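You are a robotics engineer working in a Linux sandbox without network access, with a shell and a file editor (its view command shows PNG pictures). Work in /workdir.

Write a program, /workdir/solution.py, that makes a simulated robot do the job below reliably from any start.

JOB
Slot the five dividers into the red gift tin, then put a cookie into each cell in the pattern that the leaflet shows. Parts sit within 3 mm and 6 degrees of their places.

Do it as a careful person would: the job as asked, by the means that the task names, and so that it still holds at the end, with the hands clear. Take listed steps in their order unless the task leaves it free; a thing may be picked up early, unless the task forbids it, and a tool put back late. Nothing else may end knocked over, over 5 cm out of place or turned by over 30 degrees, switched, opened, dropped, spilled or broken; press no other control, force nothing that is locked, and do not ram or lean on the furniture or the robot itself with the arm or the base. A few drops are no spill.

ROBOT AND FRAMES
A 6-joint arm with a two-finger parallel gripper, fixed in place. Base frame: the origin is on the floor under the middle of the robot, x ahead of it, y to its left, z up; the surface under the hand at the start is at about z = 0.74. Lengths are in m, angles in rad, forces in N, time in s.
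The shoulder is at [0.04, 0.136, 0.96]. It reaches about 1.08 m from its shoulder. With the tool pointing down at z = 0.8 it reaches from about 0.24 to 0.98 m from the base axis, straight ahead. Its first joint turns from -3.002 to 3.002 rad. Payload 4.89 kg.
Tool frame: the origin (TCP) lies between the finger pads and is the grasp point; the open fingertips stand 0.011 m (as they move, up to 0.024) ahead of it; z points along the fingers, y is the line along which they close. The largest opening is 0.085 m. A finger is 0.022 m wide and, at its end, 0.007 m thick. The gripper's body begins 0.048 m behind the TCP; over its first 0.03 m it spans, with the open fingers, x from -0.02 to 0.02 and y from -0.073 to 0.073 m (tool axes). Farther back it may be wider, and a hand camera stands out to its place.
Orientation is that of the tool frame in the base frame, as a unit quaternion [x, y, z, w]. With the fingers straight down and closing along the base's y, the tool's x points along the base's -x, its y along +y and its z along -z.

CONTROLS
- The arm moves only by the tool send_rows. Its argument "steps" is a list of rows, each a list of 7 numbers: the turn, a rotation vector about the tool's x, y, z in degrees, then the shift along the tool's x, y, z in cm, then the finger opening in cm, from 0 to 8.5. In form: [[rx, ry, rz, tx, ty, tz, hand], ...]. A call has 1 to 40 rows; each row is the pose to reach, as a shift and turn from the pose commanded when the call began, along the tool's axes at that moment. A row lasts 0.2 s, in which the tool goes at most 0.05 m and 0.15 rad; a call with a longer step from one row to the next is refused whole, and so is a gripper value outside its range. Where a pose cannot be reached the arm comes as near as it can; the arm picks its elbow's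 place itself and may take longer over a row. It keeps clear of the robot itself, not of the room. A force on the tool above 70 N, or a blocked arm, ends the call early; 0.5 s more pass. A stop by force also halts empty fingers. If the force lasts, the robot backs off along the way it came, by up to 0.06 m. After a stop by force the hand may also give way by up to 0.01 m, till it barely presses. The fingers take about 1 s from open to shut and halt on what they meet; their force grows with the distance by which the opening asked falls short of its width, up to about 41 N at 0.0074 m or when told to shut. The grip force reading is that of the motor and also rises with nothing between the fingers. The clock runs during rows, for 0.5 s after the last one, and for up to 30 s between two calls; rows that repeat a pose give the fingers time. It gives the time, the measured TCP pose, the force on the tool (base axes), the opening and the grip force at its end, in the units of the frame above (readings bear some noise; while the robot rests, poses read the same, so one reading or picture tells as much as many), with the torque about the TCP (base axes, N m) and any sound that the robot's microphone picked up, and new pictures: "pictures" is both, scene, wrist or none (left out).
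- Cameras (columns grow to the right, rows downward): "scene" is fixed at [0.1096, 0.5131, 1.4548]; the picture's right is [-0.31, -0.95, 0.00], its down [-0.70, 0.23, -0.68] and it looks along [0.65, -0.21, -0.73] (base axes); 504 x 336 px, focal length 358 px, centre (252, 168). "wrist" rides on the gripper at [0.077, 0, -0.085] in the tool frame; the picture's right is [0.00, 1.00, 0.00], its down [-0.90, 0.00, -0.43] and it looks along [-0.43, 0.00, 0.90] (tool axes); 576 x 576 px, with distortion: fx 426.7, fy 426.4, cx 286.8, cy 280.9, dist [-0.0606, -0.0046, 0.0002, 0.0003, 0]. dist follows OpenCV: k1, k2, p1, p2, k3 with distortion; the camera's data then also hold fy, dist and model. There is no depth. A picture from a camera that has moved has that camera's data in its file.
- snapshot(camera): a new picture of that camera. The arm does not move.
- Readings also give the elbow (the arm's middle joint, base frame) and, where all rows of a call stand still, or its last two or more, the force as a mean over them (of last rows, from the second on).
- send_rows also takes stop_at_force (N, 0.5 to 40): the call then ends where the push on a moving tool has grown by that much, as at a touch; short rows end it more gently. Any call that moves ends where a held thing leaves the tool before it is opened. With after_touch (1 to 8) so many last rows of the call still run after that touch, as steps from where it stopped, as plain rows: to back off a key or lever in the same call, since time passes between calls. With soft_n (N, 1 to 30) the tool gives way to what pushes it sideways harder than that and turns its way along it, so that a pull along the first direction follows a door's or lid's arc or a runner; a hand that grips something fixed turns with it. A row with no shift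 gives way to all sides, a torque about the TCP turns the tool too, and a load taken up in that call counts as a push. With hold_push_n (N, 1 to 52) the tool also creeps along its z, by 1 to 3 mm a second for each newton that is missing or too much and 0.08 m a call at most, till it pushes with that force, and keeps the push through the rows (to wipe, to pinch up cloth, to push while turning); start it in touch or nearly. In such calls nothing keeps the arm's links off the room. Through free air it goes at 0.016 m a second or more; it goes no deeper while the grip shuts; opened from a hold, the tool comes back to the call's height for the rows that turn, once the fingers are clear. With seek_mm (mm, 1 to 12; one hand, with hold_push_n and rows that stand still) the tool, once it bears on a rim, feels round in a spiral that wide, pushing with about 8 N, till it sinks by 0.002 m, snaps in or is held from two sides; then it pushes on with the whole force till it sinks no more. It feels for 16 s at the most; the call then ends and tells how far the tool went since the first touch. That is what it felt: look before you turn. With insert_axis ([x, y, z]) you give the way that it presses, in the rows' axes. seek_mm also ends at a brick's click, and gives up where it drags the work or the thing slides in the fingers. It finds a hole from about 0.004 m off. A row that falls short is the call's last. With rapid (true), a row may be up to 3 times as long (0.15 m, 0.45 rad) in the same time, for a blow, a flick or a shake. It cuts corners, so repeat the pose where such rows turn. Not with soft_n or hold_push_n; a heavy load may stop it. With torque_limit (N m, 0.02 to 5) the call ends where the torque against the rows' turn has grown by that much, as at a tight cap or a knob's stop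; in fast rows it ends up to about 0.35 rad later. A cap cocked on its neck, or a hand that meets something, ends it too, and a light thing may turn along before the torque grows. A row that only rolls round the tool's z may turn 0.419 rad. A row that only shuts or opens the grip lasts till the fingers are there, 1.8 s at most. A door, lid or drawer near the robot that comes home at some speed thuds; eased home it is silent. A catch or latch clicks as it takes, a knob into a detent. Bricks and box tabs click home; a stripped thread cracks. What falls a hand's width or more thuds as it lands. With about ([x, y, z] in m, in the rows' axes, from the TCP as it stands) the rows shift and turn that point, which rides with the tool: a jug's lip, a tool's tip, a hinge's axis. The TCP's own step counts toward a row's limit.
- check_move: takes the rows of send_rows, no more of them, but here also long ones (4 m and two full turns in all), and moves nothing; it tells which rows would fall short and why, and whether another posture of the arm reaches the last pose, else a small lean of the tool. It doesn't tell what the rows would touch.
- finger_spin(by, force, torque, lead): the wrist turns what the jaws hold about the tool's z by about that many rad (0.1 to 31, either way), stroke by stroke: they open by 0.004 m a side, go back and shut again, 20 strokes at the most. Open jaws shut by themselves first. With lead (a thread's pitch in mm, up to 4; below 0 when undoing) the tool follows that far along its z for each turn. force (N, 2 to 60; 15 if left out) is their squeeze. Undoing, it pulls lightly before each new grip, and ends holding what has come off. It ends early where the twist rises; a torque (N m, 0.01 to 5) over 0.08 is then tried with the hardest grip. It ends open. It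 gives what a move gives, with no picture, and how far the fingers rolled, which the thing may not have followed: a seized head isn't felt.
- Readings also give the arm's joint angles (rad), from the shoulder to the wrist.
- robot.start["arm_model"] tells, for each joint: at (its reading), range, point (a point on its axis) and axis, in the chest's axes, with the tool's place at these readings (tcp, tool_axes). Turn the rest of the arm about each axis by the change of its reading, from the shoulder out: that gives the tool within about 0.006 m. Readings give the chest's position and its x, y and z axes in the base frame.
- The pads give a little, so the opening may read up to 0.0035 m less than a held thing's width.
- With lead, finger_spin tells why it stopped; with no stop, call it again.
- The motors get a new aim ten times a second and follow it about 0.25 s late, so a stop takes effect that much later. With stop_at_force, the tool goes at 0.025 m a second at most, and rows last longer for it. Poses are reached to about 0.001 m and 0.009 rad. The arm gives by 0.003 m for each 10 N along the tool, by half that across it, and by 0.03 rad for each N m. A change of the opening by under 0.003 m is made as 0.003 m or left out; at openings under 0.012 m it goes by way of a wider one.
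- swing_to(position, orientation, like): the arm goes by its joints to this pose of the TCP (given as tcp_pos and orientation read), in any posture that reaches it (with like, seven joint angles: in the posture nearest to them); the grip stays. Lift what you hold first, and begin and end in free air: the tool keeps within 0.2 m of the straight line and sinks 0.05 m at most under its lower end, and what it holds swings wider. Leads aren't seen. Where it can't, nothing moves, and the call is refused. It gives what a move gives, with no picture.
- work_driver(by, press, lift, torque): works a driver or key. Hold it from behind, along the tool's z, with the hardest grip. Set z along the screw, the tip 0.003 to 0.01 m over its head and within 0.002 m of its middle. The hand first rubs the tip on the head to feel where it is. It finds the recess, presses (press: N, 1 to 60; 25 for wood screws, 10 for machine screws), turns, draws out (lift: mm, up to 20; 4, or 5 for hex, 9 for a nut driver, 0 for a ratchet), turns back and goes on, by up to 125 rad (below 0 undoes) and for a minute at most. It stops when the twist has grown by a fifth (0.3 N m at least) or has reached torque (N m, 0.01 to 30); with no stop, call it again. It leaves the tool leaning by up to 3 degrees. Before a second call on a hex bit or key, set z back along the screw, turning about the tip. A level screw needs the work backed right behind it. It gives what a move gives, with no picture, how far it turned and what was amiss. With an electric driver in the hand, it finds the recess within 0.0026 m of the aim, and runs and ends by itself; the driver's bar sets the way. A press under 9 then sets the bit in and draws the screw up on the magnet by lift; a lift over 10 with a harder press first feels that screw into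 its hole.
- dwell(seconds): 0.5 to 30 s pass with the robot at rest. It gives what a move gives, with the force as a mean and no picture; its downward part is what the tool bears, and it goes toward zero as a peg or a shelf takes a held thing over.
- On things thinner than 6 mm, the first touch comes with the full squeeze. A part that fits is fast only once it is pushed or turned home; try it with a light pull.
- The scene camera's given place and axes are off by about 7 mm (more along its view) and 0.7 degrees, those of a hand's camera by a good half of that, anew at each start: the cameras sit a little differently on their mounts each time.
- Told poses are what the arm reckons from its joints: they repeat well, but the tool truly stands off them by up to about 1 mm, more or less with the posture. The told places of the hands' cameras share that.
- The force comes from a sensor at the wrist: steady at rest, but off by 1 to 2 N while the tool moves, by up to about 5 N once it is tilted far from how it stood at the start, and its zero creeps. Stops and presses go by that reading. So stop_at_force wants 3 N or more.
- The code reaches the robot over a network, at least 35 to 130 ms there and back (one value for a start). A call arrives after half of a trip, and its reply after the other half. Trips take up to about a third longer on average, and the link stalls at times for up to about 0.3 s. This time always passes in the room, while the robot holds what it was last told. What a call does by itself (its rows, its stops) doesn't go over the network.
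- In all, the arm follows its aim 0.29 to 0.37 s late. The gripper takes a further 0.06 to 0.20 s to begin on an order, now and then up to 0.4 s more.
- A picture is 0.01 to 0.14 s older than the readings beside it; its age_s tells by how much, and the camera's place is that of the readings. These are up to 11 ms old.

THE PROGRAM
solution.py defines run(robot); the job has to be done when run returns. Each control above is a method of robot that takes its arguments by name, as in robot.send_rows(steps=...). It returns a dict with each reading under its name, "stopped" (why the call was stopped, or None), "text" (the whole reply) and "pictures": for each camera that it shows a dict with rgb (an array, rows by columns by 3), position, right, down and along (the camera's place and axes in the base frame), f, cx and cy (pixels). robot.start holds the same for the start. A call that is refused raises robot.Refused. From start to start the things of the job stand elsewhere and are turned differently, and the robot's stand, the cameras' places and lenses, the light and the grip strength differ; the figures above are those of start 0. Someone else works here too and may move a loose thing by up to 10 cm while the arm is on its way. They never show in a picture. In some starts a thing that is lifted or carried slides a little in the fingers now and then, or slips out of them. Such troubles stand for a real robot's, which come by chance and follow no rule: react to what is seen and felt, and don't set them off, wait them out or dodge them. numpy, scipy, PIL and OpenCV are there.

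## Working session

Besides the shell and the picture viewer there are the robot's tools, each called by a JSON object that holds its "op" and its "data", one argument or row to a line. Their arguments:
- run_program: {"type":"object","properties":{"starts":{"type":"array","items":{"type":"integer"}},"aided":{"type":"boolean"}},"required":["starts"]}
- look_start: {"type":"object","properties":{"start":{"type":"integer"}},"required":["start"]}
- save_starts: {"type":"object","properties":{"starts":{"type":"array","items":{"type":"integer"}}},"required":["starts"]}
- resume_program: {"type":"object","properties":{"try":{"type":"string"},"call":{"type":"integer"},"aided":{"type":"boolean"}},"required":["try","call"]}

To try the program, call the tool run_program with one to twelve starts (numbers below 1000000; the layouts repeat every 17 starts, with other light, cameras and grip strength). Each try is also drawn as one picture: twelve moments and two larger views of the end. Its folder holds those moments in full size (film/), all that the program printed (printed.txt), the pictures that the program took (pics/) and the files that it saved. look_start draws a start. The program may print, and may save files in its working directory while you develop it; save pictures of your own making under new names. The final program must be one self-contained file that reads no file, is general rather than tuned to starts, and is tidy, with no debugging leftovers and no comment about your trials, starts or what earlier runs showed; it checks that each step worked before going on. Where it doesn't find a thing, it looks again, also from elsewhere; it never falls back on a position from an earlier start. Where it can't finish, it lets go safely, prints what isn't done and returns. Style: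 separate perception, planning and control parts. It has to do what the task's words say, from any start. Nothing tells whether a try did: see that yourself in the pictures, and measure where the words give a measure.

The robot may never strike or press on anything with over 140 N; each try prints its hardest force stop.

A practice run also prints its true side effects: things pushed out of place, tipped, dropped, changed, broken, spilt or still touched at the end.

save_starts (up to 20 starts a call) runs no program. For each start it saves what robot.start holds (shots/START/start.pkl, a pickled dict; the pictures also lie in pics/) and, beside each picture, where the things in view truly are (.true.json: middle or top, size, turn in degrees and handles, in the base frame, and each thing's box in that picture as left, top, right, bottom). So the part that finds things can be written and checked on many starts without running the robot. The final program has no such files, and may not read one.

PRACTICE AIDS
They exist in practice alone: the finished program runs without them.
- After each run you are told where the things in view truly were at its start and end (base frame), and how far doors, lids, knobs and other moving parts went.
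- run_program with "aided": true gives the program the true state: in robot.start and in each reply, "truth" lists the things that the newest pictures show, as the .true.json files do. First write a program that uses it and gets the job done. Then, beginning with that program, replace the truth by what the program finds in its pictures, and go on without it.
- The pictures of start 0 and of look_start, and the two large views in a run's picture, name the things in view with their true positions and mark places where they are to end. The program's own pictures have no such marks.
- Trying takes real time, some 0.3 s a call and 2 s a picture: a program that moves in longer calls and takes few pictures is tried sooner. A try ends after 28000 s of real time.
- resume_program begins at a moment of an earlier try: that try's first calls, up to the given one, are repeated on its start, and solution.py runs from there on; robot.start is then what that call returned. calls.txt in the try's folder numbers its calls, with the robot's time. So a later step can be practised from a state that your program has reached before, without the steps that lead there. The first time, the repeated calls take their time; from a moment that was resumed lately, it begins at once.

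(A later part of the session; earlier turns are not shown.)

```bash
cd /workdir && cat src/c_plan.py
```

```text
# ======================================================================================
# Planning
# ======================================================================================

OPEN, FINGER_HALF_WIDTH = 0.085, 0.011
DIVIDER_OPEN, DIVIDER_FREE = 0.020, 0.014
COOKIE_OPEN, COOKIE_SHUT, COOKIE_FREE = 0.042, 0.027, 0.036   # shut just enough: cookies are brittle
LOW_SIDE = 0.004                 # leaning fingers meet a cookie this far toward their lower corner
BERTH = 0.03                     # from the tin's rim to the middle of a cookie that is carried past it
TRAVEL_Z = TABLE_Z + 0.10        # the TCP's least height on its way from one thing to another
COOKIE_Z = GRID_Z + 0.037        # the same with cookies, which are carried low
LEANS = np.radians([0, 5, -5, 9, -9, 14, -14, 20, -20, 26, -26, 32])
HEADINGS = np.radians(np.arange(0, 360, 15))
QUARTERS = np.radians([0, 90, 180, 270])
# Outer points of the camera, the gripper's body and the wrist, in the tool's axes.
HAND = np.array([(0.10, 0.03, -0.085), (0.10, -0.03, -0.085),
                 *product((-0.03, 0.03), (-0.075, 0.075), [-0.05]),
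                 *product((-0.06, 0.06), (-0.06, 0.06), [-0.2])])


class Space:
    """Where the tool may go: within the arm's reach, and clear of the leaflet."""

    def __init__(self, start):
        model = start["arm_model"]
        point, axis = np.array(model["point"]), np.array(model["axis"])
        self.shoulder = at_height(point[0], 0.0) + start["chest position"]
        self.side = (point[5] - point[0]) @ axis[1]
        self.wrist = abs((point[6] - point[5]) @ axis[5])
        self.hand = (model["tcp"] - point[5]) @ axis[6]
        links = [point[3] - point[1], point[4] - point[3]]
        self.length = sum(np.linalg.norm(np.cross(link, axis[1])) for link in links)
        self.roll_limit = model["range"][6][1]
        self.leaflet = None
        self.travel_z = TRAVEL_Z

    def azimuth(self, pose):
        """The direction of the arm's plane at this pose."""
        x, y, _ = pose.p - self.hand * pose.R[:, 2] - self.shoulder
        return np.arctan2(y, x) - np.arcsin(min(1.0, self.side / np.hypot(x, y)))

    def roll(self, pose):
        """The heading from the arm's plane, 0 to 2 pi: the last joint can't pass these ends."""
        return (pose.heading - self.azimuth(pose)) % (2 * np.pi)

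    def swing(self, a, b):
        """The change of heading from a to b, the way round that the last joint allows."""
        return self.roll(b) - self.roll(a) + self.azimuth(b) - self.azimuth(a)

    def spare(self, pose):
        """How much farther the arm could stretch, and how much farther its last joint could turn."""
        x, _, z = pose.R.T
        normal = unit(self.azimuth(pose) + np.pi / 2)
        outward = np.cross(z, normal)
        outward /= np.linalg.norm(outward)
        forearm_end = pose.p - self.hand * z - self.wrist * outward - self.side * normal
        return (self.length - np.linalg.norm(forearm_end - self.shoulder),
                self.roll_limit - np.arccos(np.clip(-x @ outward, -1, 1)))

    def clearance(self, pose):
        """The distance from the hand to the leaflet's sheet, which leans away from the reader."""
        if self.leaflet is None:
            return np.inf
        points = pose.p + HAND @ pose.R.T
        u, v = self.leaflet.local(points)
        before = (points[:, 2] - PANEL_Z) * np.sin(LEAFLET_LEAN) - v * np.cos(LEAFLET_LEAN)
        beside = np.maximum(LEAFLET_SPAN[0] - u, u - LEAFLET_SPAN[1])
        return np.hypot(before.clip(0), beside.clip(0)).min()

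    def allows(self, *poses, margin=0.008):
        return all(stretch > margin and twist > 15 * margin and self.clearance(pose) > 0.025 + margin
                   for pose in poses for stretch, twist in [self.spare(pose)])

    def line(self, a, b, step):
        """Poses from a to b, at most a step and a row's turn apart."""
        swing, lean, cant = self.swing(a, b), b.lean - a.lean, b.cant - a.cant
        count = np.ceil(max(np.linalg.norm(b.p - a.p) / step, np.hypot(abs(swing) + abs(cant), lean) / 0.13, 1))
        return [Pose(a.p + t * (b.p - a.p), a.heading + t * swing, a.lean + t * lean, a.cant + t * cant)
                for t in np.arange(1, count + 1) / count]

    def drawn_in(self, pose):
        """The pose, drawn toward the robot as far as its reach and the leaflet require."""
        for _ in range(60):
            if self.spare(pose)[0] > 0.003 and self.clearance(pose) > 0.025:
                break
            pose = pose.shifted(0.003 * inward(pose.p))
        return pose

    def over(self, pose):
        return pose if pose.p[2] > self.travel_z - 0.002 else pose.raised(self.travel_z - pose.p[2])

    def route(self, *poses):
        """Poses within reach that lead from the first of these through the others."""
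        return [self.drawn_in(pose) for a, b in zip(poses, poses[1:]) if a is not b for pose in self.line(a, b, 0.033)]


@dataclass(frozen=True)
class Hold:
    """How the fingers hold a part: their lean, and where their tips are from the part's own point."""
    lean: float
    along: float
    above: float
    tips: float          # how far the tips stand ahead of the TCP

    def pose(self, point, heading):
        above = self.above + FINGER_HALF_WIDTH * abs(np.sin(self.lean))
        pose = Pose(point + self.along * unit(heading) + above * UP, heading, self.lean)
        return pose.shifted(-self.tips * pose.R[:, 2])

    def on(self, edge, heading):
        """The pose on a divider with this top edge, the way round that is nearest to the heading."""
        return self.pose(edge.p, heading + wrap(edge.angle - heading, np.pi))

    def over(self, cell, heading):
        """The pose with a cookie over this cell and the fingertips just above the dividers.

        Leaning fingers aim a little short, since they push a cookie on better than they draw it back."""
        return self.pose(at_height(cell.p, GRID_Z - 0.001) - 0.002 * self.lean * unit(heading), heading)


def slot_of(divider, rack):
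    """Where the divider's top edge is in the rack."""
    return Place(at_height(rack.at(divider.in_rack), RACK_Z), rack.angle + np.pi / 2)


def seat_of(divider, tin):
    """Where the divider's top edge belongs."""
    return Place(at_height(tin.at(divider.in_tin), GRID_Z), tin.angle + divider.turn)


def cell_of(index, tin):
    return Place(at_height(tin.at(*CELLS[index]), FLOOR_Z), tin.angle)


def over_tin(points, tin):
    """At which of these points a cookie would overhang the tin."""
    u, v = tin.local(points)
    return np.maximum(abs(u) - RIM[0], abs(v) - RIM[1]) < COOKIE_RADIUS


def sheet_of(leaflet):
    """The leaflet's sheet with a little room round it, from the place of its picture."""
    axes = turn(leaflet.angle * UP) @ turn([-LEAFLET_LEAN, 0, 0])
    half = np.array([np.ptp(LEAFLET_SPAN) / 2, 0.015, 0.15])
    return Block(leaflet.at(np.mean(LEAFLET_SPAN)) + 0.09 * axes[:, 2], axes, half)


def surroundings(tin, rack, cookies, moving, left):
    """The blocks that may look golden and the plain ones, while one of the dividers left is on its way."""
    rim = Place(at_height(tin.p, RIM_Z + BEAD), tin.angle)
    walls = [Block.under(rim.moved(0, 0, side * np.pi / 2).moved(RIM[side % 2] - BEAD, 0, 0),
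                         2 * BEAD, RIM[1 - side % 2] + BEAD, rim.p[2] - TABLE_Z) for side in range(4)]
    dividers = [Block.of(divider, slot_of(divider, rack) if divider in left else seat_of(divider, tin))
                for divider in DIVIDERS if divider is not moving]
    floor = Block.under(Place(at_height(tin.p, FLOOR_Z), tin.angle), *RIM, FLOOR_Z - TABLE_Z)
    cookies = [Block.under(Place(cookie.p + height * UP, 0.0), COOKIE_RADIUS, COOKIE_RADIUS, height)
               for cookie in cookies for height in [cookie.kind.height]]
    stand = Block.under(Place(at_height(rack.p, TABLE_Z + RACK[2]), rack.angle), *RACK)
    return walls + dividers + cookies, [floor, stand]


UPRIGHT, ON_END, FLAT, LAID_DOWN = range(4)


def stages_to(slot, divider):
    """The ways of leaving a fallen divider at the rack, the last stage first.

    Held by its faces, it goes upright into its slot. Held by its edges, it is stood on its end there, so that its
    faces are free; if need be, it is first put flat on the rack. One that is upside down is laid down there."""
    aside, top = slot.moved(0, 0.006 if divider.length == SHORT else 0.0, 0), TABLE_Z + RACK[2] + 0.005
    stages = {UPRIGHT: (slot, (0, 0, 0), SLOT_Z), ON_END: (slot, (0, 90, 0), SLOT_Z),
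              FLAT: (aside, (90, 0, 0), top), LAID_DOWN: (aside, (145, 0, 0), top)}
    return {stage: [Block.of(divider, place.moved(0, 0, way)).turned(side * np.radians(degrees)).resting_on(z)
                    for way, side in product((0, np.pi), (-1, 1))] for stage, (place, degrees, z) in stages.items()}


def stood_in(slot, plate):
    """The divider as it stands in this slot, whichever way up; None if it isn't about there."""
    upright = turn(slot.angle * UP)
    square = np.round(upright.T @ plate.R)
    stood = replace(plate, p=slot.at(slot.local(plate.p)[0]), R=upright @ square).resting_on(SLOT_Z)
    near = np.linalg.norm(stood.p - plate.p) < 0.004 + 0.2 * (stood.p[2] - SLOT_Z) and apart(stood.p, slot.p) < 0.03
    return stood if near and square[1, 1] and np.linalg.norm(stood.R - plate.R) < 0.25 else None


@dataclass(frozen=True, eq=False)
class Pinch:
    """A grip on a divider that lies anyhow, by its faces or by its long edges: the tool in the divider's axes."""
    p: np.ndarray
    R: np.ndarray
    width: float
    depth: float         # how far the fingertips reach over it

    @property
    def opening(self):
        return max(DIVIDER_OPEN, self.width + 0.010)

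    @classmethod
    def all_on(cls, divider):
        along, through, up = np.eye(3)
        places = [sign * u for sign in (-1, 1) for u in (0.01, 0.03, 0.05, 0.08) if u < divider.length / 2]
        slants = np.radians(np.arange(-45, 46, 15))
        for closing, width, deeper, size, tips, depths in (
                (through, DIVIDER_THICKNESS, up, DIVIDER_HEIGHT, 0.024, (0.014, 0.008)),
                (up, DIVIDER_HEIGHT, through, DIVIDER_THICKNESS, 0.022, (0.008, 0.0025))):
            for u, depth, slant, side, way in product(places, depths, slants, (-1, 1), (-1, 1)):
                y, z = way * closing, side * deeper * np.cos(slant) + along * np.sin(slant)
                x = np.cross(y, z)
                corner = u * along + side * (depth - size / 2) * deeper
                middle = corner - FINGER_HALF_WIDTH * np.sign(side * x @ deeper) * x
                yield cls(middle - tips * z, np.column_stack([x, y, z]), width, depth)

    def on(self, plate):
        return Pose.of(plate.p + plate.R @ self.p, plate.R @ self.R)

    def clears_table(self, pose):
        tips = pose.p[2] + 0.022 * pose.R[2, 2] - abs(pose.R[2, :2]) @ (FINGER_HALF_WIDTH, self.opening / 2 + 0.007)
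        return tips > TABLE_Z and (pose.p + HAND @ pose.R.T)[:, 2].min() > TABLE_Z + 0.03

    def clears(self, pose, points, held):
        """Whether the hand is clear of these points, and all but its fingers clear of the held points too."""
        gap = self.opening / 2
        fingers = [((-0.011, 0.0, -0.02), (0.011, gap + 0.007, 0.023)),
                   ((-0.007, 0.0, -0.02), (0.007, gap + 0.013, 0.017))]
        body = [((-0.02, 0.0, -0.08), (0.02, gap + 0.04, -0.02)), ((0.0, 0.0, -0.12), (0.10, 0.03, -0.06))]
        for boxes, things in ((body, held), (fingers + body, points)):
            local = (things - pose.p) @ pose.R
            local[:, 1] = abs(local[:, 1])
            if any(np.maximum(low - local, local - high).max(1).min() < 0.0005 for low, high in boxes):
                return False
        return True


class Planner:
    """Chooses poses to look from, to grip and to let go."""

    def __init__(self, space, camera):
        self.space, self.camera = space, camera

    def strain(self, pose):
        """A cost for leaning, for coming near the leaflet and for turning the last joint far."""
        return (4 * abs(pose.lean) + 10 * max(0.0, 0.07 - self.space.clearance(pose))
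                + 0.05 * abs(self.space.roll(pose) - np.pi))

    @staticmethod
    def overviews(middle):
        """Poses high above the table that see its far part, then its near part, on both sides of this point."""
        return [Pose(at_height(distance * unit(bearing), TABLE_Z + 0.36), bearing + np.pi, lean)
                for distance, lean, spread in ((0.68, -0.35, 0.35), (0.6, 0.0, 0.6))
                for bearing in np.arctan2(middle[1], middle[0]) + np.array([0, spread, -spread])]

    def look_down(self, target, distance, heading, lean=0.0, keep=0.2, sights=(5, 13, 21), slant=0.0, serves=None):
        """A pose, close to the heading, whose camera sees the target from overhead or at this slant."""
        options = []
        for turned, leaned, sight in product(np.radians(np.arange(-180, 180, 20)), LEANS, np.radians(sights)):
            pose = Pose(target, heading + turned, leaned)
            pose = pose.shifted(-pose.R @ (self.camera.mount + distance * np.array([-np.sin(sight), 0, np.cos(sight)])))
            pose = pose.raised(max(0.0, self.space.travel_z - 0.01 - pose.p[2]))
            useless = serves is not None and not serves(self.camera.at(pose.p, pose.R, OPEN))
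            cost = abs(sight - leaned - slant) + keep * abs(turned) + 0.5 * abs(leaned - lean) + useless
            options.append((cost, pose))
        for _, pose in sorted(options, key=lambda option: option[0]):
            if self.space.allows(pose):
                return pose
        raise Setback("there is no place to look from")

    def poses_round(self, target, farther=0.0, slant=0.0):
        """Poses that see the target from several sides and distances, and in several parts of the picture."""
        outward = self.space.azimuth(Pose(target, 0.0))
        return [self.look_down(Place(target, outward + roll).at(0, aside), distance + farther, outward + roll,
                               keep=1.5, sights=(18, 26, 34), slant=slant)
                for roll, distance, aside in ((5.3, 0.22, 0.05), (4.2, 0.18, -0.04), (3.1, 0.28, 0.0),
                                              (2.1, 0.18, 0.04), (1.0, 0.22, -0.05))]

    def vantage(self, near, gap, serves, shunned=None):
        """The pose nearest to this one, turned alike, whose camera serves the purpose.

        If a tin is shunned, the pose is rather beside it than over any other part of it."""
        u, v, up = 0.02 * np.array(list(product(range(-6, 7), range(-6, 7), range(8)))).T
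        points = Place(near.p, near.heading).at(u, v) + np.outer(up, UP)
        costs = np.linalg.norm([u, 1.5 * v, up], axis=0)
        if shunned:
            costs += up + 0.2 * over_tin(points, shunned) * (np.hypot(u, v) > 0)
        for pose in (replace(near, p=point) for point in points[np.argsort(costs)]):
            if serves(self.camera.at(pose.p, pose.R, gap)) and self.space.allows(pose):
                return pose
        raise Setback("there is no place to look from")

    @staticmethod
    def shows_rim(tin):
        """A test of whether a camera sees enough of the rim to measure the tin."""
        points, sides = rim_points(tin)
        return lambda camera: fixes_tin(sides[camera.shows(points, 30)], 1.6)

    def look_at_tin(self, near, tin, with_cookie):
        return self.vantage(near, 0.0, self.shows_rim(tin), tin if with_cookie else None)

    def look_at_cell(self, near, tin, target, distance):
        return self.look_down(target, distance, near.heading, near.lean, serves=self.shows_rim(tin))

    def look_at_divider(self, near, gap, edge, length):
        ends = edge.at(np.array([-1, 1]) * (length / 2 + 0.014))
        return self.vantage(near, gap, lambda camera: camera.shows(ends, 5).all())

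    def seatings(self, divider, tin):
        """The holds and poses that put a divider in its seat. A short one is held beside the crossing."""
        seat, offsets = seat_of(divider, tin), (0.0,) if divider.length == LONG else (-0.02, 0.02)
        holds = [Hold(lean, along, -0.014, 0.024) for lean, along in product(LEANS, offsets)]
        puts = [(hold, hold.pose(seat.p, seat.angle + way)) for hold, way in product(holds, (0, np.pi))]
        return [(hold, put) for hold, put in puts if self.space.allows(put, put.raised(0.06))]

    def reaches(self, dividers, tin):
        """Whether the seats of these dividers are within reach, with a little to spare."""
        farther = Place(tin.p - 0.003 * inward(tin.p), tin.angle)
        return all(self.seatings(divider, farther) for divider in dividers)

    def move_divider(self, divider, edge, tin):
        """The hold, and the poses in the rack and in the tin."""
        options = []
        for (hold, put), way in product(self.seatings(divider, tin), (0, np.pi)):
            take = hold.pose(edge.p, edge.angle + way)
            if self.space.allows(take, take.raised(0.06)):
                cost = self.strain(take) + self.strain(put) + 0.1 * abs(self.space.swing(take, put)) + 10 * hold.along
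                options.append((cost, hold, take, put))
        if not options:
            raise Setback(f"the {divider.name} can't be brought to its place")
        return min(options, key=lambda option: option[0])[1:]

    def pinches_on(self, plate, pinches, points):
        """Those of the pinches for which there is reach and room, on a divider that lies like this."""
        held = plate.points(0.005)
        poses = {pinch: pinch.on(plate).raised(0.0015) for pinch in pinches if plate.R[2] @ pinch.R[:, 2] < -0.55}
        return {pinch for pinch, pose in poses.items() if pinch.clears_table(pose)
                and self.space.allows(pose, pose.backed(0.05), pose.raised(0.04)) and pinch.clears(pose, points, held)}

    def regrip(self, divider, plate, slot, blocks, tried):
        """A pinch on a loose divider, and how to leave it a stage nearer to standing in its slot; or None."""
        pinches, points = list(Pinch.all_on(divider)), np.vstack([block.points(0.003) for block in blocks])
        here, onward, options = self.pinches_on(plate, pinches, points), set(pinches), []
        for stage, targets in stages_to(slot, divider).items():
            grips = [(target, self.pinches_on(target, pinches, points)) for target in targets]
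            grips = [(target, there) for target, there in grips if there & onward or stage == LAID_DOWN]
            onward = set().union(*(there for _, there in grips))
            for (target, there), pinch in product(grips, pinches):
                if pinch in here and pinch in there:
                    take, put = pinch.on(plate), pinch.on(target)
                    again = sum(np.linalg.norm(take.p - pose.p) < 0.01 for pose in tried)
                    unsure = stage == ON_END and pinch.width > DIVIDER_THICKNESS and abs(plate.R[2, 1]) < 0.999
                    awkward = take.R[2, 2] + put.R[2, 2] + 10 * abs(pinch.p[0]) - 50 * pinch.depth
                    options.append((4 * stage + 6 * unsure + 3 * again + awkward, (pinch, target)))
        return min(options, key=lambda option: option[0], default=(0, None))[1]

    @staticmethod
    def way_out(plate, blocks):
        """The short shift that takes a divider farthest from what stands round it."""
        points, higher = plate.points(0.005), [block for block in blocks if block.p[2] + block.half[2] > plate.p[2]]
        return max(ring([0.02], 16)[:, 0], key=lambda shift: min(
            (block.distance(points + shift).min() for block in higher), default=0))

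    def finger_room(self, cookie, heading, others, tin):
        """How far the open fingers round this cookie stay from other cookies and from the tin."""
        along, across = np.array([[-0.012], [0.0], [0.012]]), np.array([-0.034, -0.021, 0.021, 0.034])
        fingers = Place(cookie.p, heading).at(along, across)
        u, v = tin.local(fingers)
        return min([np.maximum(abs(u) - RIM[0], abs(v) - RIM[1]).min() - BEAD] + [
            np.linalg.norm(fingers - other.p, axis=-1).min() - COOKIE_RADIUS for other in others])

    def move_cookie(self, cookie, others, index, tin, tried):
        """The hold, and the poses at the cookie and over its cell. Poses that were tried in vain are avoided."""
        points, _ = rim_points(tin)
        take_costs = [100 * max(0.0, 0.008 - self.finger_room(cookie, heading, others, tin)) + sum(
            2 * np.cos(heading - pose.heading) ** 2 for pose in tried if apart(pose.p, cookie.p) < 0.02)
            for heading in HEADINGS]
        options = []
        for lean in LEANS:
            if options and min(option[0] for option in options) < 8 * abs(lean):
                break
            hold = Hold(lean, LOW_SIDE * np.sign(lean), 0.003, 0.022)
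            takes = [(cost + self.strain(take), take) for heading, cost in zip(HEADINGS, take_costs)
                     for take in [hold.pose(cookie.p, heading)] if self.space.allows(take, take.raised(0.07))]
            for heading in tin.angle + QUARTERS:
                put = hold.over(cell_of(index, tin), heading)
                if self.space.allows(put, put.raised(0.04)):
                    rim_in_view = self.camera.at(put.p, put.R, 0.0).shows(points).sum()
                    cost = self.strain(put) + 0.4 * max(0.0, 1 - rim_in_view / 70)
                    options += [(cost + more + 0.1 * abs(self.space.swing(take, put)), hold, take, put)
                                for more, take in takes]
        if not options:
            raise Setback(f"the {cookie.kind.name} can't be brought to its cell")
        return min(options, key=lambda option: option[0])[1:]

    def way_round(self, start, goal, tin):
        """Stops beside the tin on the way to the goal, so that a cookie is carried over no cell but its own."""
        lines = [(-size - BERTH, middle, size + BERTH) for size, middle in zip(RIM, tin.local(goal.p))]
        stops = [replace(goal, p=at_height(tin.at(u, v), self.space.travel_z)) for u, v in product(*lines)]
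        stops = [stop for stop in stops if self.space.allows(stop)]
        legs = {(a, b): 0.01 + apart(a.p, b.p) * (1 + 20 * over_tin(np.linspace(a.p, b.p, 100), tin).mean())
                for a, b in product([start, *stops], [*stops, goal])}
        return min((way for count in range(4) for way in permutations(stops, count)),
                   key=lambda way: sum(legs[leg] for leg in zip((start, *way), (*way, goal))))

    def touch(self, top, near):
        """The pose at which the shut fingers touch a thing at this place, square to its direction."""
        poses = [Hold(lean, LOW_SIDE * np.sign(lean), 0.0, 0.024).pose(top.p, heading)
                 for lean, heading in product(LEANS, top.angle + QUARTERS)]
        poses = [pose for pose in poses if self.space.allows(pose, pose.raised(0.02), margin=0.004)]
        if not poses:
            raise Setback("a part can't be reached where it lies")
        return min(poses, key=lambda pose: self.strain(pose) + 0.1 * abs(self.space.swing(near, pose)))
```

```bash
cd /workdir && cat src/d_act.py
```

```text
# ======================================================================================
# Control: the arm
# ======================================================================================

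class Arm:
    """Moves the tool through poses in the base frame, keeping track of the pose last commanded."""

    def __init__(self, robot, space):
        self.robot, self.space = robot, space
        self.read(robot.start)
        self.aim_p, self.aim_R = self.p, self.R
        self.readings = 1            # how many readings the commanded pose has been checked against
        self.opening = OPEN

    def read(self, reply):
        self.reply = reply
        self.p = np.array(reply["tcp_pos"])
        self.R = Rotation.from_quat(reply["orientation"]).as_matrix()

    @property
    def pose(self):
        return Pose.of(self.aim_p, self.aim_R)

    def send(self, path, **options):
        """One call through these poses. Gives the reason why it was stopped, if it was."""
        rows = [[*np.degrees(turn_of(self.aim_R.T @ pose.R)), *(100 * self.aim_R.T @ (pose.p - self.aim_p)),
                 100 * self.opening] for pose in path]
        before, end = self.pose, path[-1]
        self.read(self.robot.send_rows(steps=np.array(rows).tolist(), **options))
        if self.reply["stopped"]:
            passed = [pose for a, b in zip([before] + path, path) for pose in self.space.line(a, b, 0.0005)]
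            end = min(passed, key=lambda pose: np.linalg.norm(pose.p - self.p) + 0.05 * np.linalg.norm(pose.R - self.R))
            self.readings = 0
        miss_p, miss_R = self.p - end.p, turn_of(self.R @ end.R.T)
        if "stop_at_force" in options:
            gain = 0.0
        else:
            astray = np.linalg.norm(miss_p) > 0.003 or np.linalg.norm(miss_R) > 0.03
            self.readings = 1 if astray else min(self.readings + 1, 5)
            gain = 1 / self.readings
        self.aim_p, self.aim_R = end.p + gain * miss_p, turn(gain * miss_R) @ end.R
        return self.reply["stopped"]

    def move(self, *goals, step=0.036, opening=None, pictures=None):
        """Go through the goals in free air and come to rest."""
        self.opening = self.opening if opening is None else opening
        path = [self.pose]
        for goal in goals:
            path += self.space.line(path[-1], goal, step)
        path = path[1:] + path[-1:]
        while path:
            part, path = path[:38], path[38:]
            if self.send(part, **({"pictures": pictures} if pictures and not path else {})):
                raise Setback(self.reply["stopped"])
            if np.linalg.norm(self.p - part[-1].p) > 0.008:
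                raise Setback("the arm fell short of its aim")

    def travel(self, goal, stops=(), **options):
        """Go up, across by way of the stops, and down to the goal."""
        start, over = self.pose, self.space.over
        self.move(*self.space.route(start, over(start), *stops, over(goal), goal)[:-1], goal, **options)

    def rise(self):
        start = self.pose
        self.move(*self.space.route(start, self.space.over(start)), step=0.012)

    def feel(self, goal, force, step=0.005):
        """Go slowly toward the goal, till the push grows by this force. Gives the height left to go."""
        self.send(self.space.line(self.pose, goal, step), stop_at_force=force)
        return self.p[2] - goal.p[2]

    def grip(self, opening):
        """Move the fingers alone. Gives the opening that they reach."""
        self.opening = opening
        self.read(self.robot.send_rows(steps=[[0, 0, 0, 0, 0, 0, 100 * opening]] * 3))
        return self.reply["opening"]


# ======================================================================================
# Control: the job
# ======================================================================================

TRIES = 5
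CENTRED, TOLERANCE = 0.0013, 0.003    # how near its place a part is brought, and how near it has to be


@dataclass(frozen=True, eq=False)
class Load:
    """What the fingers hold."""
    taken: Pose
    width: float         # the least opening that shows it is there
    free: float          # an opening that frees it
    push: float          # the force with which it is set down


class Job:
    def __init__(self, robot):
        self.robot = robot
        self.space = Space(robot.start)
        self.camera = HandCamera(robot.start)
        self.plan = Planner(self.space, self.camera)
        self.arm = Arm(robot, self.space)
        self.load, self.left_at = None, self.arm.p
        self.pattern = self.tin = self.rack = self.tray = None
        self.cookies, self.tried = [], []
        self.dividers_left, self.cells_left = list(DIVIDERS), list(range(len(CELLS)))

    # ---------------------------------------------------------------- looking

    def view(self):
        """The wrist picture of the last move."""
        reply = self.arm.reply
        return View(self.camera.of(reply, 0.0 if self.load else reply["opening"]))

    def look(self, pose, **options):
        self.travel(pose, pictures="wrist", **options)
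        return self.view()

    def scene(self):
        return View(Camera.told(self.robot.snapshot(camera="scene")["pictures"]["scene"]))

    def overviews(self):
        """Pictures of the whole table: the fixed camera's, then more as the arm moves aside."""
        scene = self.scene()
        yield scene
        for pose in self.plan.overviews(scene.middle):
            yield self.look(pose)
            yield self.scene()

    def search(self, find, name):
        for view in self.overviews():
            found = find(view)
            if found is not None:
                return found
        raise Setback(f"the {name} was not found")

    def survey(self):
        leaflet = self.search(find_leaflet, "leaflet's pattern")
        self.pattern, self.space.leaflet = leaflet.pattern, leaflet.place
        self.rack = self.search(find_rack, "rack")
        self.tray = self.search(find_tray, "tray of cookies")

    def calibrate(self):
        """Find the tin, and from it how the hand's camera sits."""
        tin = self.search(find_tin, "tin")
        replies = []
        for pose in self.plan.poses_round(tin.p):
            self.arm.travel(pose, opening=OPEN, pictures="wrist")
            replies.append(self.arm.reply)
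        closer = (find_tin(View(self.camera.of(reply, OPEN)), tin.p, 0.25) for reply in replies[2:])
        self.tin = self.camera.calibrate(replies, next(filter(None, closer), tin))
        if self.tin is None:
            raise Setback("the pictures of the tin don't agree")

    def locate_rack(self):
        """Measure the rack from above; seek it again if it isn't where it was seen."""
        def from_above(guess):
            view = self.look(self.plan.look_down(guess.p, 0.28, guess.angle + np.pi / 2), opening=OPEN)
            rack = find_rack(view, guess.p, 0.22)
            return rack if rack and apart(rack.p, guess.p) < 0.06 else None

        def confirmed(view):
            guess = find_rack(view)
            return guess and from_above(guess)

        self.rack = from_above(self.rack) or self.search(confirmed, "rack")

    def track_tin(self, view):
        """Update the tin's place from this picture. Tells if the rim is there, and if that fixes it fully."""
        tin, fixed = fit_tin(view, self.tin)
        self.tin = tin or self.tin
        return tin is not None, fixed

    def sight_tin(self, near):
        """Measure the tin afresh from close to the pose that near() gives; seek it if it has gone."""
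        for attempt in range(TRIES):
            view = self.look(self.plan.look_at_tin(near().raised(0.02 * (attempt % 2)), self.tin, self.has_cookie()))
            if self.track_tin(view)[1]:
                return
            if attempt % 2 == 0:
                tin = self.search(lambda view: find_tin(view, self.tin.p, 0.3), "tin")
                view = self.look(self.plan.look_down(tin.p, 0.27, self.arm.pose.heading, keep=0.05))
                tin = find_tin(view, tin.p, 0.25) or tin
                self.tin = Place(tin.p, self.tin.angle + wrap(tin.angle - self.tin.angle, np.pi))
                self.track_tin(view)
        raise Setback("the tin's rim was not made out")

    def approach_tin(self, goal, hover):
        """Bring the tool to goal(), a pose that depends on the tin's place, and see that the tin has stayed."""
        for _ in range(TRIES):
            self.sight_tin(lambda: goal().raised(hover))
            aim = goal()
            if not self.space.allows(aim, margin=0.003):
                break
            self.travel(aim.raised(0.012))
            self.arm.move(aim, step=0.006, pictures="wrist")
            if self.track_tin(self.view())[0] and apart(goal().p, aim.p) < 0.0015:
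                return
        raise Setback("the tin was not where the hand could meet it")

    # ---------------------------------------------------------------- holding

    def holds(self):
        return self.load is not None and self.arm.reply["opening"] > self.load.width

    def has_cookie(self):
        return self.holds() and not self.dividers_left

    def travel(self, goal, **options):
        stops = self.plan.way_round(self.arm.pose, goal, self.tin) if self.has_cookie() else ()
        self.arm.travel(goal, stops, **options)

    def take(self, load, shut, name):
        self.load = load
        self.arm.grip(shut)
        if not self.holds():
            raise Setback(f"the fingers missed the {name}")

    def release(self):
        self.arm.grip(self.load.free)
        self.load, self.left_at = None, self.arm.p

    def let_go(self):
        """Put back what the fingers hold, and rise."""
        if self.holds():
            self.arm.rise()
            self.travel(self.load.taken.raised(0.035))
            self.arm.feel(self.load.taken.raised(-0.002), self.load.push, step=0.003)
        if self.load:
            self.release()
        self.arm.rise()

    def drag(self, top, shift):
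        """Press lightly on a part's top with shut fingers, and slide it."""
        pose = self.plan.touch(top, self.arm.pose)
        self.arm.travel(pose.raised(max(0.02, GRID_Z + 0.005 - top.p[2])), opening=0.0)
        if self.arm.feel(pose.raised(-0.008), 3, step=0.002) < 0.010:
            pressed = self.arm.pose.raised(-0.001)
            self.arm.feel(pressed, 8)
            self.arm.feel(pressed.shifted(shift), 8, step=0.001)
        self.arm.rise()

    def persist(self, step, *arguments, mend=None):
        """Do a step; again if need be, after mending what went wrong. False if it would not work."""
        for attempt in range(TRIES):
            try:
                if attempt or self.load:
                    self.let_go()
                if attempt and mend and not self.persist(mend, *arguments):
                    break
                step(*arguments)
                return True
            except Setback as setback:
                print("Setback:", setback)
        return False

    # ---------------------------------------------------------------- dividers

    def draw_tin_near(self):
        """Slide the tin toward the robot if it stands too far off."""
        for _ in range(TRIES):
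            if self.plan.reaches(self.dividers_left, self.tin):
                return
            middle = min((cell_of(index, self.tin) for index in (2, 7)), key=lambda cell: apart(cell.p, 0))
            self.drag(middle, 0.015 * inward(middle.p))
            self.sight_tin(lambda: self.arm.pose)

    def sight_divider(self, divider):
        """Measure the divider in the rack from above, and choose how to move it."""
        edge = slot_of(divider, self.rack)
        hold, take, put = self.plan.move_divider(divider, edge, self.tin)
        for attempt in range(3):
            near = hold.on(edge, take.heading).raised(0.05 + 0.015 * attempt)
            view = self.look(self.plan.look_at_divider(near, DIVIDER_OPEN, edge, divider.length), opening=DIVIDER_OPEN)
            guess, found = edge, fit_divider(view, edge, divider.length)
            edge = found or edge
            if found and abs(guess.local(found.p)[1]) < 0.003:
                self.rack = edge.moved(0, divider.in_rack, -np.pi / 2)
                return hold, hold.on(edge, take.heading), put
        raise Setback(f"the {divider.name} was not seen in the rack")

    def grip_divider(self, divider, pose, taken):
        self.arm.travel(pose.raised(0.022), opening=DIVIDER_OPEN)
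        if self.arm.feel(pose, 8) > 0.003:
            raise Setback(f"the fingers met something at the {divider.name}")
        self.take(Load(taken, 0.0013, DIVIDER_FREE, 10), 0.0, divider.name)

    def in_line(self, divider, near):
        """Whether the divider is seen standing in its slots."""
        for height in (0.0, 0.03, 0.06):
            view = self.look(self.space.drawn_in(near.raised(height)), opening=DIVIDER_OPEN)
            self.track_tin(view)
            seat = seat_of(divider, self.tin)
            edge = fit_top_edge(view, seat, divider.length)
            if edge and abs(seat.local(edge.at(np.array([-0.5, 0.5]) * divider.length))[1]).max() < TOLERANCE:
                return True
        return False

    def press_home(self, pose):
        """Press on a divider's top edge with shut fingers. Gives how high it still stands."""
        self.arm.rise()
        self.arm.move(pose.raised(0.018), opening=0.0)
        return self.arm.feel(pose.raised(-0.008), 12) - 0.008

    def slot_in(self, divider):
        self.space.travel_z, self.left_at = TRAVEL_Z, slot_of(divider, self.rack).p
        self.draw_tin_near()
        hold, take, put = self.sight_divider(divider)
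        self.grip_divider(divider, take, take)
        self.arm.move(take.raised(0.03), step=0.01)

        def seated(hold=hold):
            return hold.on(seat_of(divider, self.tin), put.heading)

        self.approach_tin(lambda: seated().raised(0.042), 0.02)
        high = self.arm.feel(seated().raised(-0.01), 10) - 0.01
        if high > 0.007 or not self.holds():
            raise Setback(f"the {divider.name} stuck {1000 * high:.0f} mm short of its seat")
        self.release()
        if abs(high) > 0.0015:
            high = self.press_home(seated(replace(hold, along=0.0, above=0.0)))
        if high > TOLERANCE or not self.in_line(divider, seated().raised(0.06)):
            self.grip_divider(divider, seated().raised(max(high, 0.0)), take)
            raise Setback(f"the {divider.name} did not go home")
        self.dividers_left.remove(divider)

    # ---------------------------------------------------------------- a divider that has fallen

    def sight_loose(self, divider):
        """Find the divider, however it lies. Gives it, and the blocks round it."""
        for around in (self.left_at, self.rack.p, self.tin.p, (self.rack.p + self.tin.p) / 2):
            poses = self.plan.poses_round(at_height(around, RIM_Z), farther=0.04, slant=0.55)
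            views = [self.look(pose, opening=OPEN) for pose in poses]
            for view in views:
                self.track_tin(view)
            cookies = [cookie for view in views[::2] for cookie in find_cookies(view, around, 0.2)]
            golden, plain = surroundings(self.tin, self.rack, cookies, divider, self.dividers_left)
            plate = find_divider(views, divider, around, golden + [sheet_of(self.space.leaflet)], plain)
            if plate:
                return plate, golden + plain
        raise Setback(f"the {divider.name} was not found")

    def pinch_up(self, divider, pinch, take):
        self.tried.append(take)
        sway = 0.15 * max(0.0, take.p[2] - GRID_Z)      # of a divider that stands on its end
        self.arm.travel(take.backed(0.05), opening=pinch.opening + 2 * sway)
        if self.arm.feel(take, 4) > 0.003:
            raise Setback(f"the fingers met something at the {divider.name}")
        if pinch.depth < DIVIDER_THICKNESS:
            self.arm.feel(take.raised(-0.003), 3, step=0.001)
            self.arm.move(self.arm.pose.raised(0.001))
        self.take(Load(take, 0.4 * pinch.width, pinch.opening, 4), pinch.width - 0.003, divider.name)
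        if abs(self.arm.reply["opening"] - pinch.width) > 0.004:
            self.release()
            raise Setback(f"the {divider.name} lay askew in the fingers")
        self.arm.move(take.raised(0.04), step=0.01)

    def feel_into_slot(self, divider, put):
        """Lower the divider here and there across its slot till it is down, and leave it."""
        self.arm.travel(put.raised(SLOT_DEPTH + 0.015))
        for shift in sorted(np.arange(-6, 7) * 0.0006, key=abs):
            aim = put.shifted(shift * unit(self.rack.angle))
            self.arm.move(aim.raised(SLOT_DEPTH + 0.005), step=0.006)
            high = self.arm.feel(aim.raised(-0.011), 3, step=0.003) - 0.011
            if high < -0.010:
                break
            if high < SLOT_DEPTH / 2:
                self.release()
                self.arm.rise()
                return
            self.arm.move(aim.raised(SLOT_DEPTH + 0.005), step=0.006)
        raise Setback(f"the {divider.name} would not go into the rack")

    def retrieve(self, divider):
        """See that the divider stands in the rack, and bring it back there if it doesn't."""
        self.space.travel_z = TABLE_Z + divider.length + 0.07
        slot, stood = slot_of(divider, self.rack), None
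        for _ in range(TRIES):
            if stood is None:
                plate, blocks = self.sight_loose(divider)
                stood = stood_in(slot, plate)
            if stood and stood.R[2, 2] > 0.5 and apart(stood.p, slot.p) < 0.008:
                return
            plate = stood or plate
            pinch, target = self.plan.regrip(divider, plate, slot, blocks, self.tried) or (None, None)
            if pinch:
                self.pinch_up(divider, pinch, pinch.on(plate))
                self.feel_into_slot(divider, pinch.on(target))
                stood = stood_in(slot, target)
            elif abs(plate.R[2, 1]) > 0.5:
                top = Place(plate.p + 0.002 * UP, np.arctan2(plate.R[1, 0], plate.R[0, 0]))
                self.drag(top, self.plan.way_out(plate, blocks))
            else:
                break
        raise Setback(f"the {divider.name} is not back in the rack")

    # ---------------------------------------------------------------- cookies

    def note_cookies(self, view, around, half):
        """Replace what is known of the cookies in this picture by what it shows."""
        seen = [cookie for cookie in find_cookies(view, around, half) if self.may_lie_at(cookie.p)]
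        self.cookies = seen + [cookie for cookie in self.cookies if not (
            any(apart(cookie.p, other.p) < 0.025 for other in seen)
            or apart(cookie.p, around) < half - 0.03 and view.camera.shows(cookie.p + ring([0.03], 8)).all())]

    def may_lie_at(self, point):
        """Whether a loose cookie can be at this point: not in the tin, nor printed on the leaflet."""
        u, v = self.tin.local(point)
        right, back = self.space.leaflet.local(point)
        return (abs(u) > RIM[0] or abs(v) > RIM[1]) and not (LEAFLET_SPAN[0] < right < LEAFLET_SPAN[1] and back > -0.02)

    def known(self, kind):
        return [cookie for cookie in self.cookies if cookie.kind is kind]

    def seek_cookies(self, kind, around):
        """Look from higher up, then over the whole table, till a cookie of this kind is seen."""
        for centre in (around, self.tray):
            if not self.known(kind):
                pose = self.plan.look_down(centre, 0.33, self.arm.pose.heading, sights=(18, 26))
                self.note_cookies(self.look(pose, opening=OPEN), centre, 0.25)
        if not self.known(kind):
            self.cookies += self.search(lambda view: [
                cookie for cookie in find_cookies(view, self.tray, 0.45, 0.95, 0.2)
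                if cookie.kind is kind and self.may_lie_at(cookie.p)] or None, kind.name)

    def choose_cookie(self, index):
        """Of the cookies of the right kind, the one that is as far out among them as the cell among its like."""
        kind, cell = self.pattern[index], cell_of(index, self.tin)
        nearer = sum(apart(cell_of(other, self.tin).p, 0) < apart(cell.p, 0)
                     for other in self.cells_left if self.pattern[other] is kind)
        cookies = sorted(self.known(kind), key=lambda cookie: apart(cookie.p, 0))
        return cookies[min(nearer, len(cookies) - 1)]

    def sight_cookie(self, index):
        """Measure a cookie for this cell from close above, and choose how to move it."""
        kind, around = self.pattern[index], self.tray

        def moves(cookie):
            others = [other for other in self.cookies if other is not cookie]
            return self.plan.move_cookie(cookie, others, index, self.tin, self.tried)

        for _ in range(TRIES):
            self.seek_cookies(kind, around)
            guess = self.choose_cookie(index)
            around, (_, take, _) = guess.p, moves(guess)
            pose = self.plan.look_down(around + kind.waist * UP, 0.17, take.heading, take.lean)
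            self.note_cookies(self.look(pose, opening=COOKIE_OPEN), around, 0.15)
            for cookie in self.known(kind):
                if cookie is not guess and apart(cookie.p, around) < 0.015:
                    return cookie, *moves(cookie)
            self.cookies = [cookie for cookie in self.cookies if cookie is not guess]
        raise Setback(f"no {kind.name} was seen from close by")

    def grip_cookie(self, cookie, take):
        name, again = cookie.kind.name, any(apart(pose.p, take.p) < 0.015 for pose in self.tried)
        self.tried.append(take)
        if not lies_still(self.look(take.raised(0.028)), cookie) and not again:
            raise Setback(f"the {name} is no longer where it was seen")
        if self.arm.feel(take, 5) > 0.002:
            raise Setback(f"the fingers met something at the {name}")
        self.cookies.remove(cookie)
        self.take(Load(take, COOKIE_SHUT + 0.0007, COOKIE_FREE, 4), COOKIE_SHUT, name)

    def sight_cell(self, index):
        """The cookie in this cell, measured from as near overhead as can be; None if it isn't seen."""
        kind = self.pattern[index]
        for distance, turned in ((0.17, 0.0), (0.21, 0.8), (0.25, -0.8)):
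            near = replace(self.arm.pose, heading=self.arm.pose.heading + turned)
            target = cell_of(index, self.tin).p + kind.waist * UP
            view = self.look(self.plan.look_at_cell(near, self.tin, target, distance), opening=OPEN)
            if self.track_tin(view)[1]:
                cookie = cookie_in_cell(view, cell_of(index, self.tin), kind)
                if cookie:
                    return cookie
        return None

    def fill(self, index):
        cookie, hold, take, put = self.sight_cookie(index)
        self.grip_cookie(cookie, take)
        try:
            self.arm.move(take.raised(0.02), step=0.01)
            self.approach_tin(lambda: hold.over(cell_of(index, self.tin), put.heading), 0.04)
        except Setback:
            if self.holds():
                raise
        if self.holds():
            self.release()
            return
        self.let_go()
        if self.sight_cell(index) is None:
            raise Setback(f"the {cookie.kind.name} has left the fingers")

    def centre(self, index):
        """See that the cookie has landed in its cell, and bring it to the middle."""
        last = None
        for nudges in range(TRIES):
            cookie, cell = self.sight_cell(index), cell_of(index, self.tin)
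            if cookie is None:
                raise Setback(f"the {self.pattern[index].name} is not seen in its cell")
            shift = cell.p - cookie.p
            stays = last is not None and shift @ last > 0.7 * last @ last
            if np.linalg.norm(shift) < (0.75 * TOLERANCE if stays else CENTRED) or nudges == TRIES - 1:
                break
            self.drag(Place(cookie.p + 0.2 * shift + cookie.kind.height * UP, cell.angle), shift)
            last = shift
        if np.linalg.norm(shift) < TOLERANCE:
            self.cells_left.remove(index)

    # ---------------------------------------------------------------- the whole

    def work(self):
        if not all(self.persist(step) for step in (self.survey, self.calibrate, self.locate_rack)):
            return
        if not all(self.persist(self.slot_in, divider, mend=self.retrieve) for divider in DIVIDERS):
            return
        self.space.travel_z = COOKIE_Z
        for index in range(len(CELLS)):
            if self.persist(self.fill, index):
                self.persist(self.centre, index)

    def withdraw(self):
        """Leave the hand open, well above the tin."""
        self.let_go()
        if self.tin:
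            self.arm.travel(self.plan.look_down(self.tin.p, 0.33, self.arm.pose.heading, sights=(26, 34)), opening=OPEN)

    def undone(self):
        return [divider.name for divider in self.dividers_left] + [f"cell {index + 1}" for index in self.cells_left]


def run(robot):
    job = Job(robot)
    for step in (job.work, job.withdraw):
        try:
            step()
        except Exception as error:      # whatever it was, the hand still has to let go and stand clear
            print("Stopped:", error)
    print("Not done: " + ", ".join(job.undone()) if job.undone() else "The dividers and the cookies are in place.")
```

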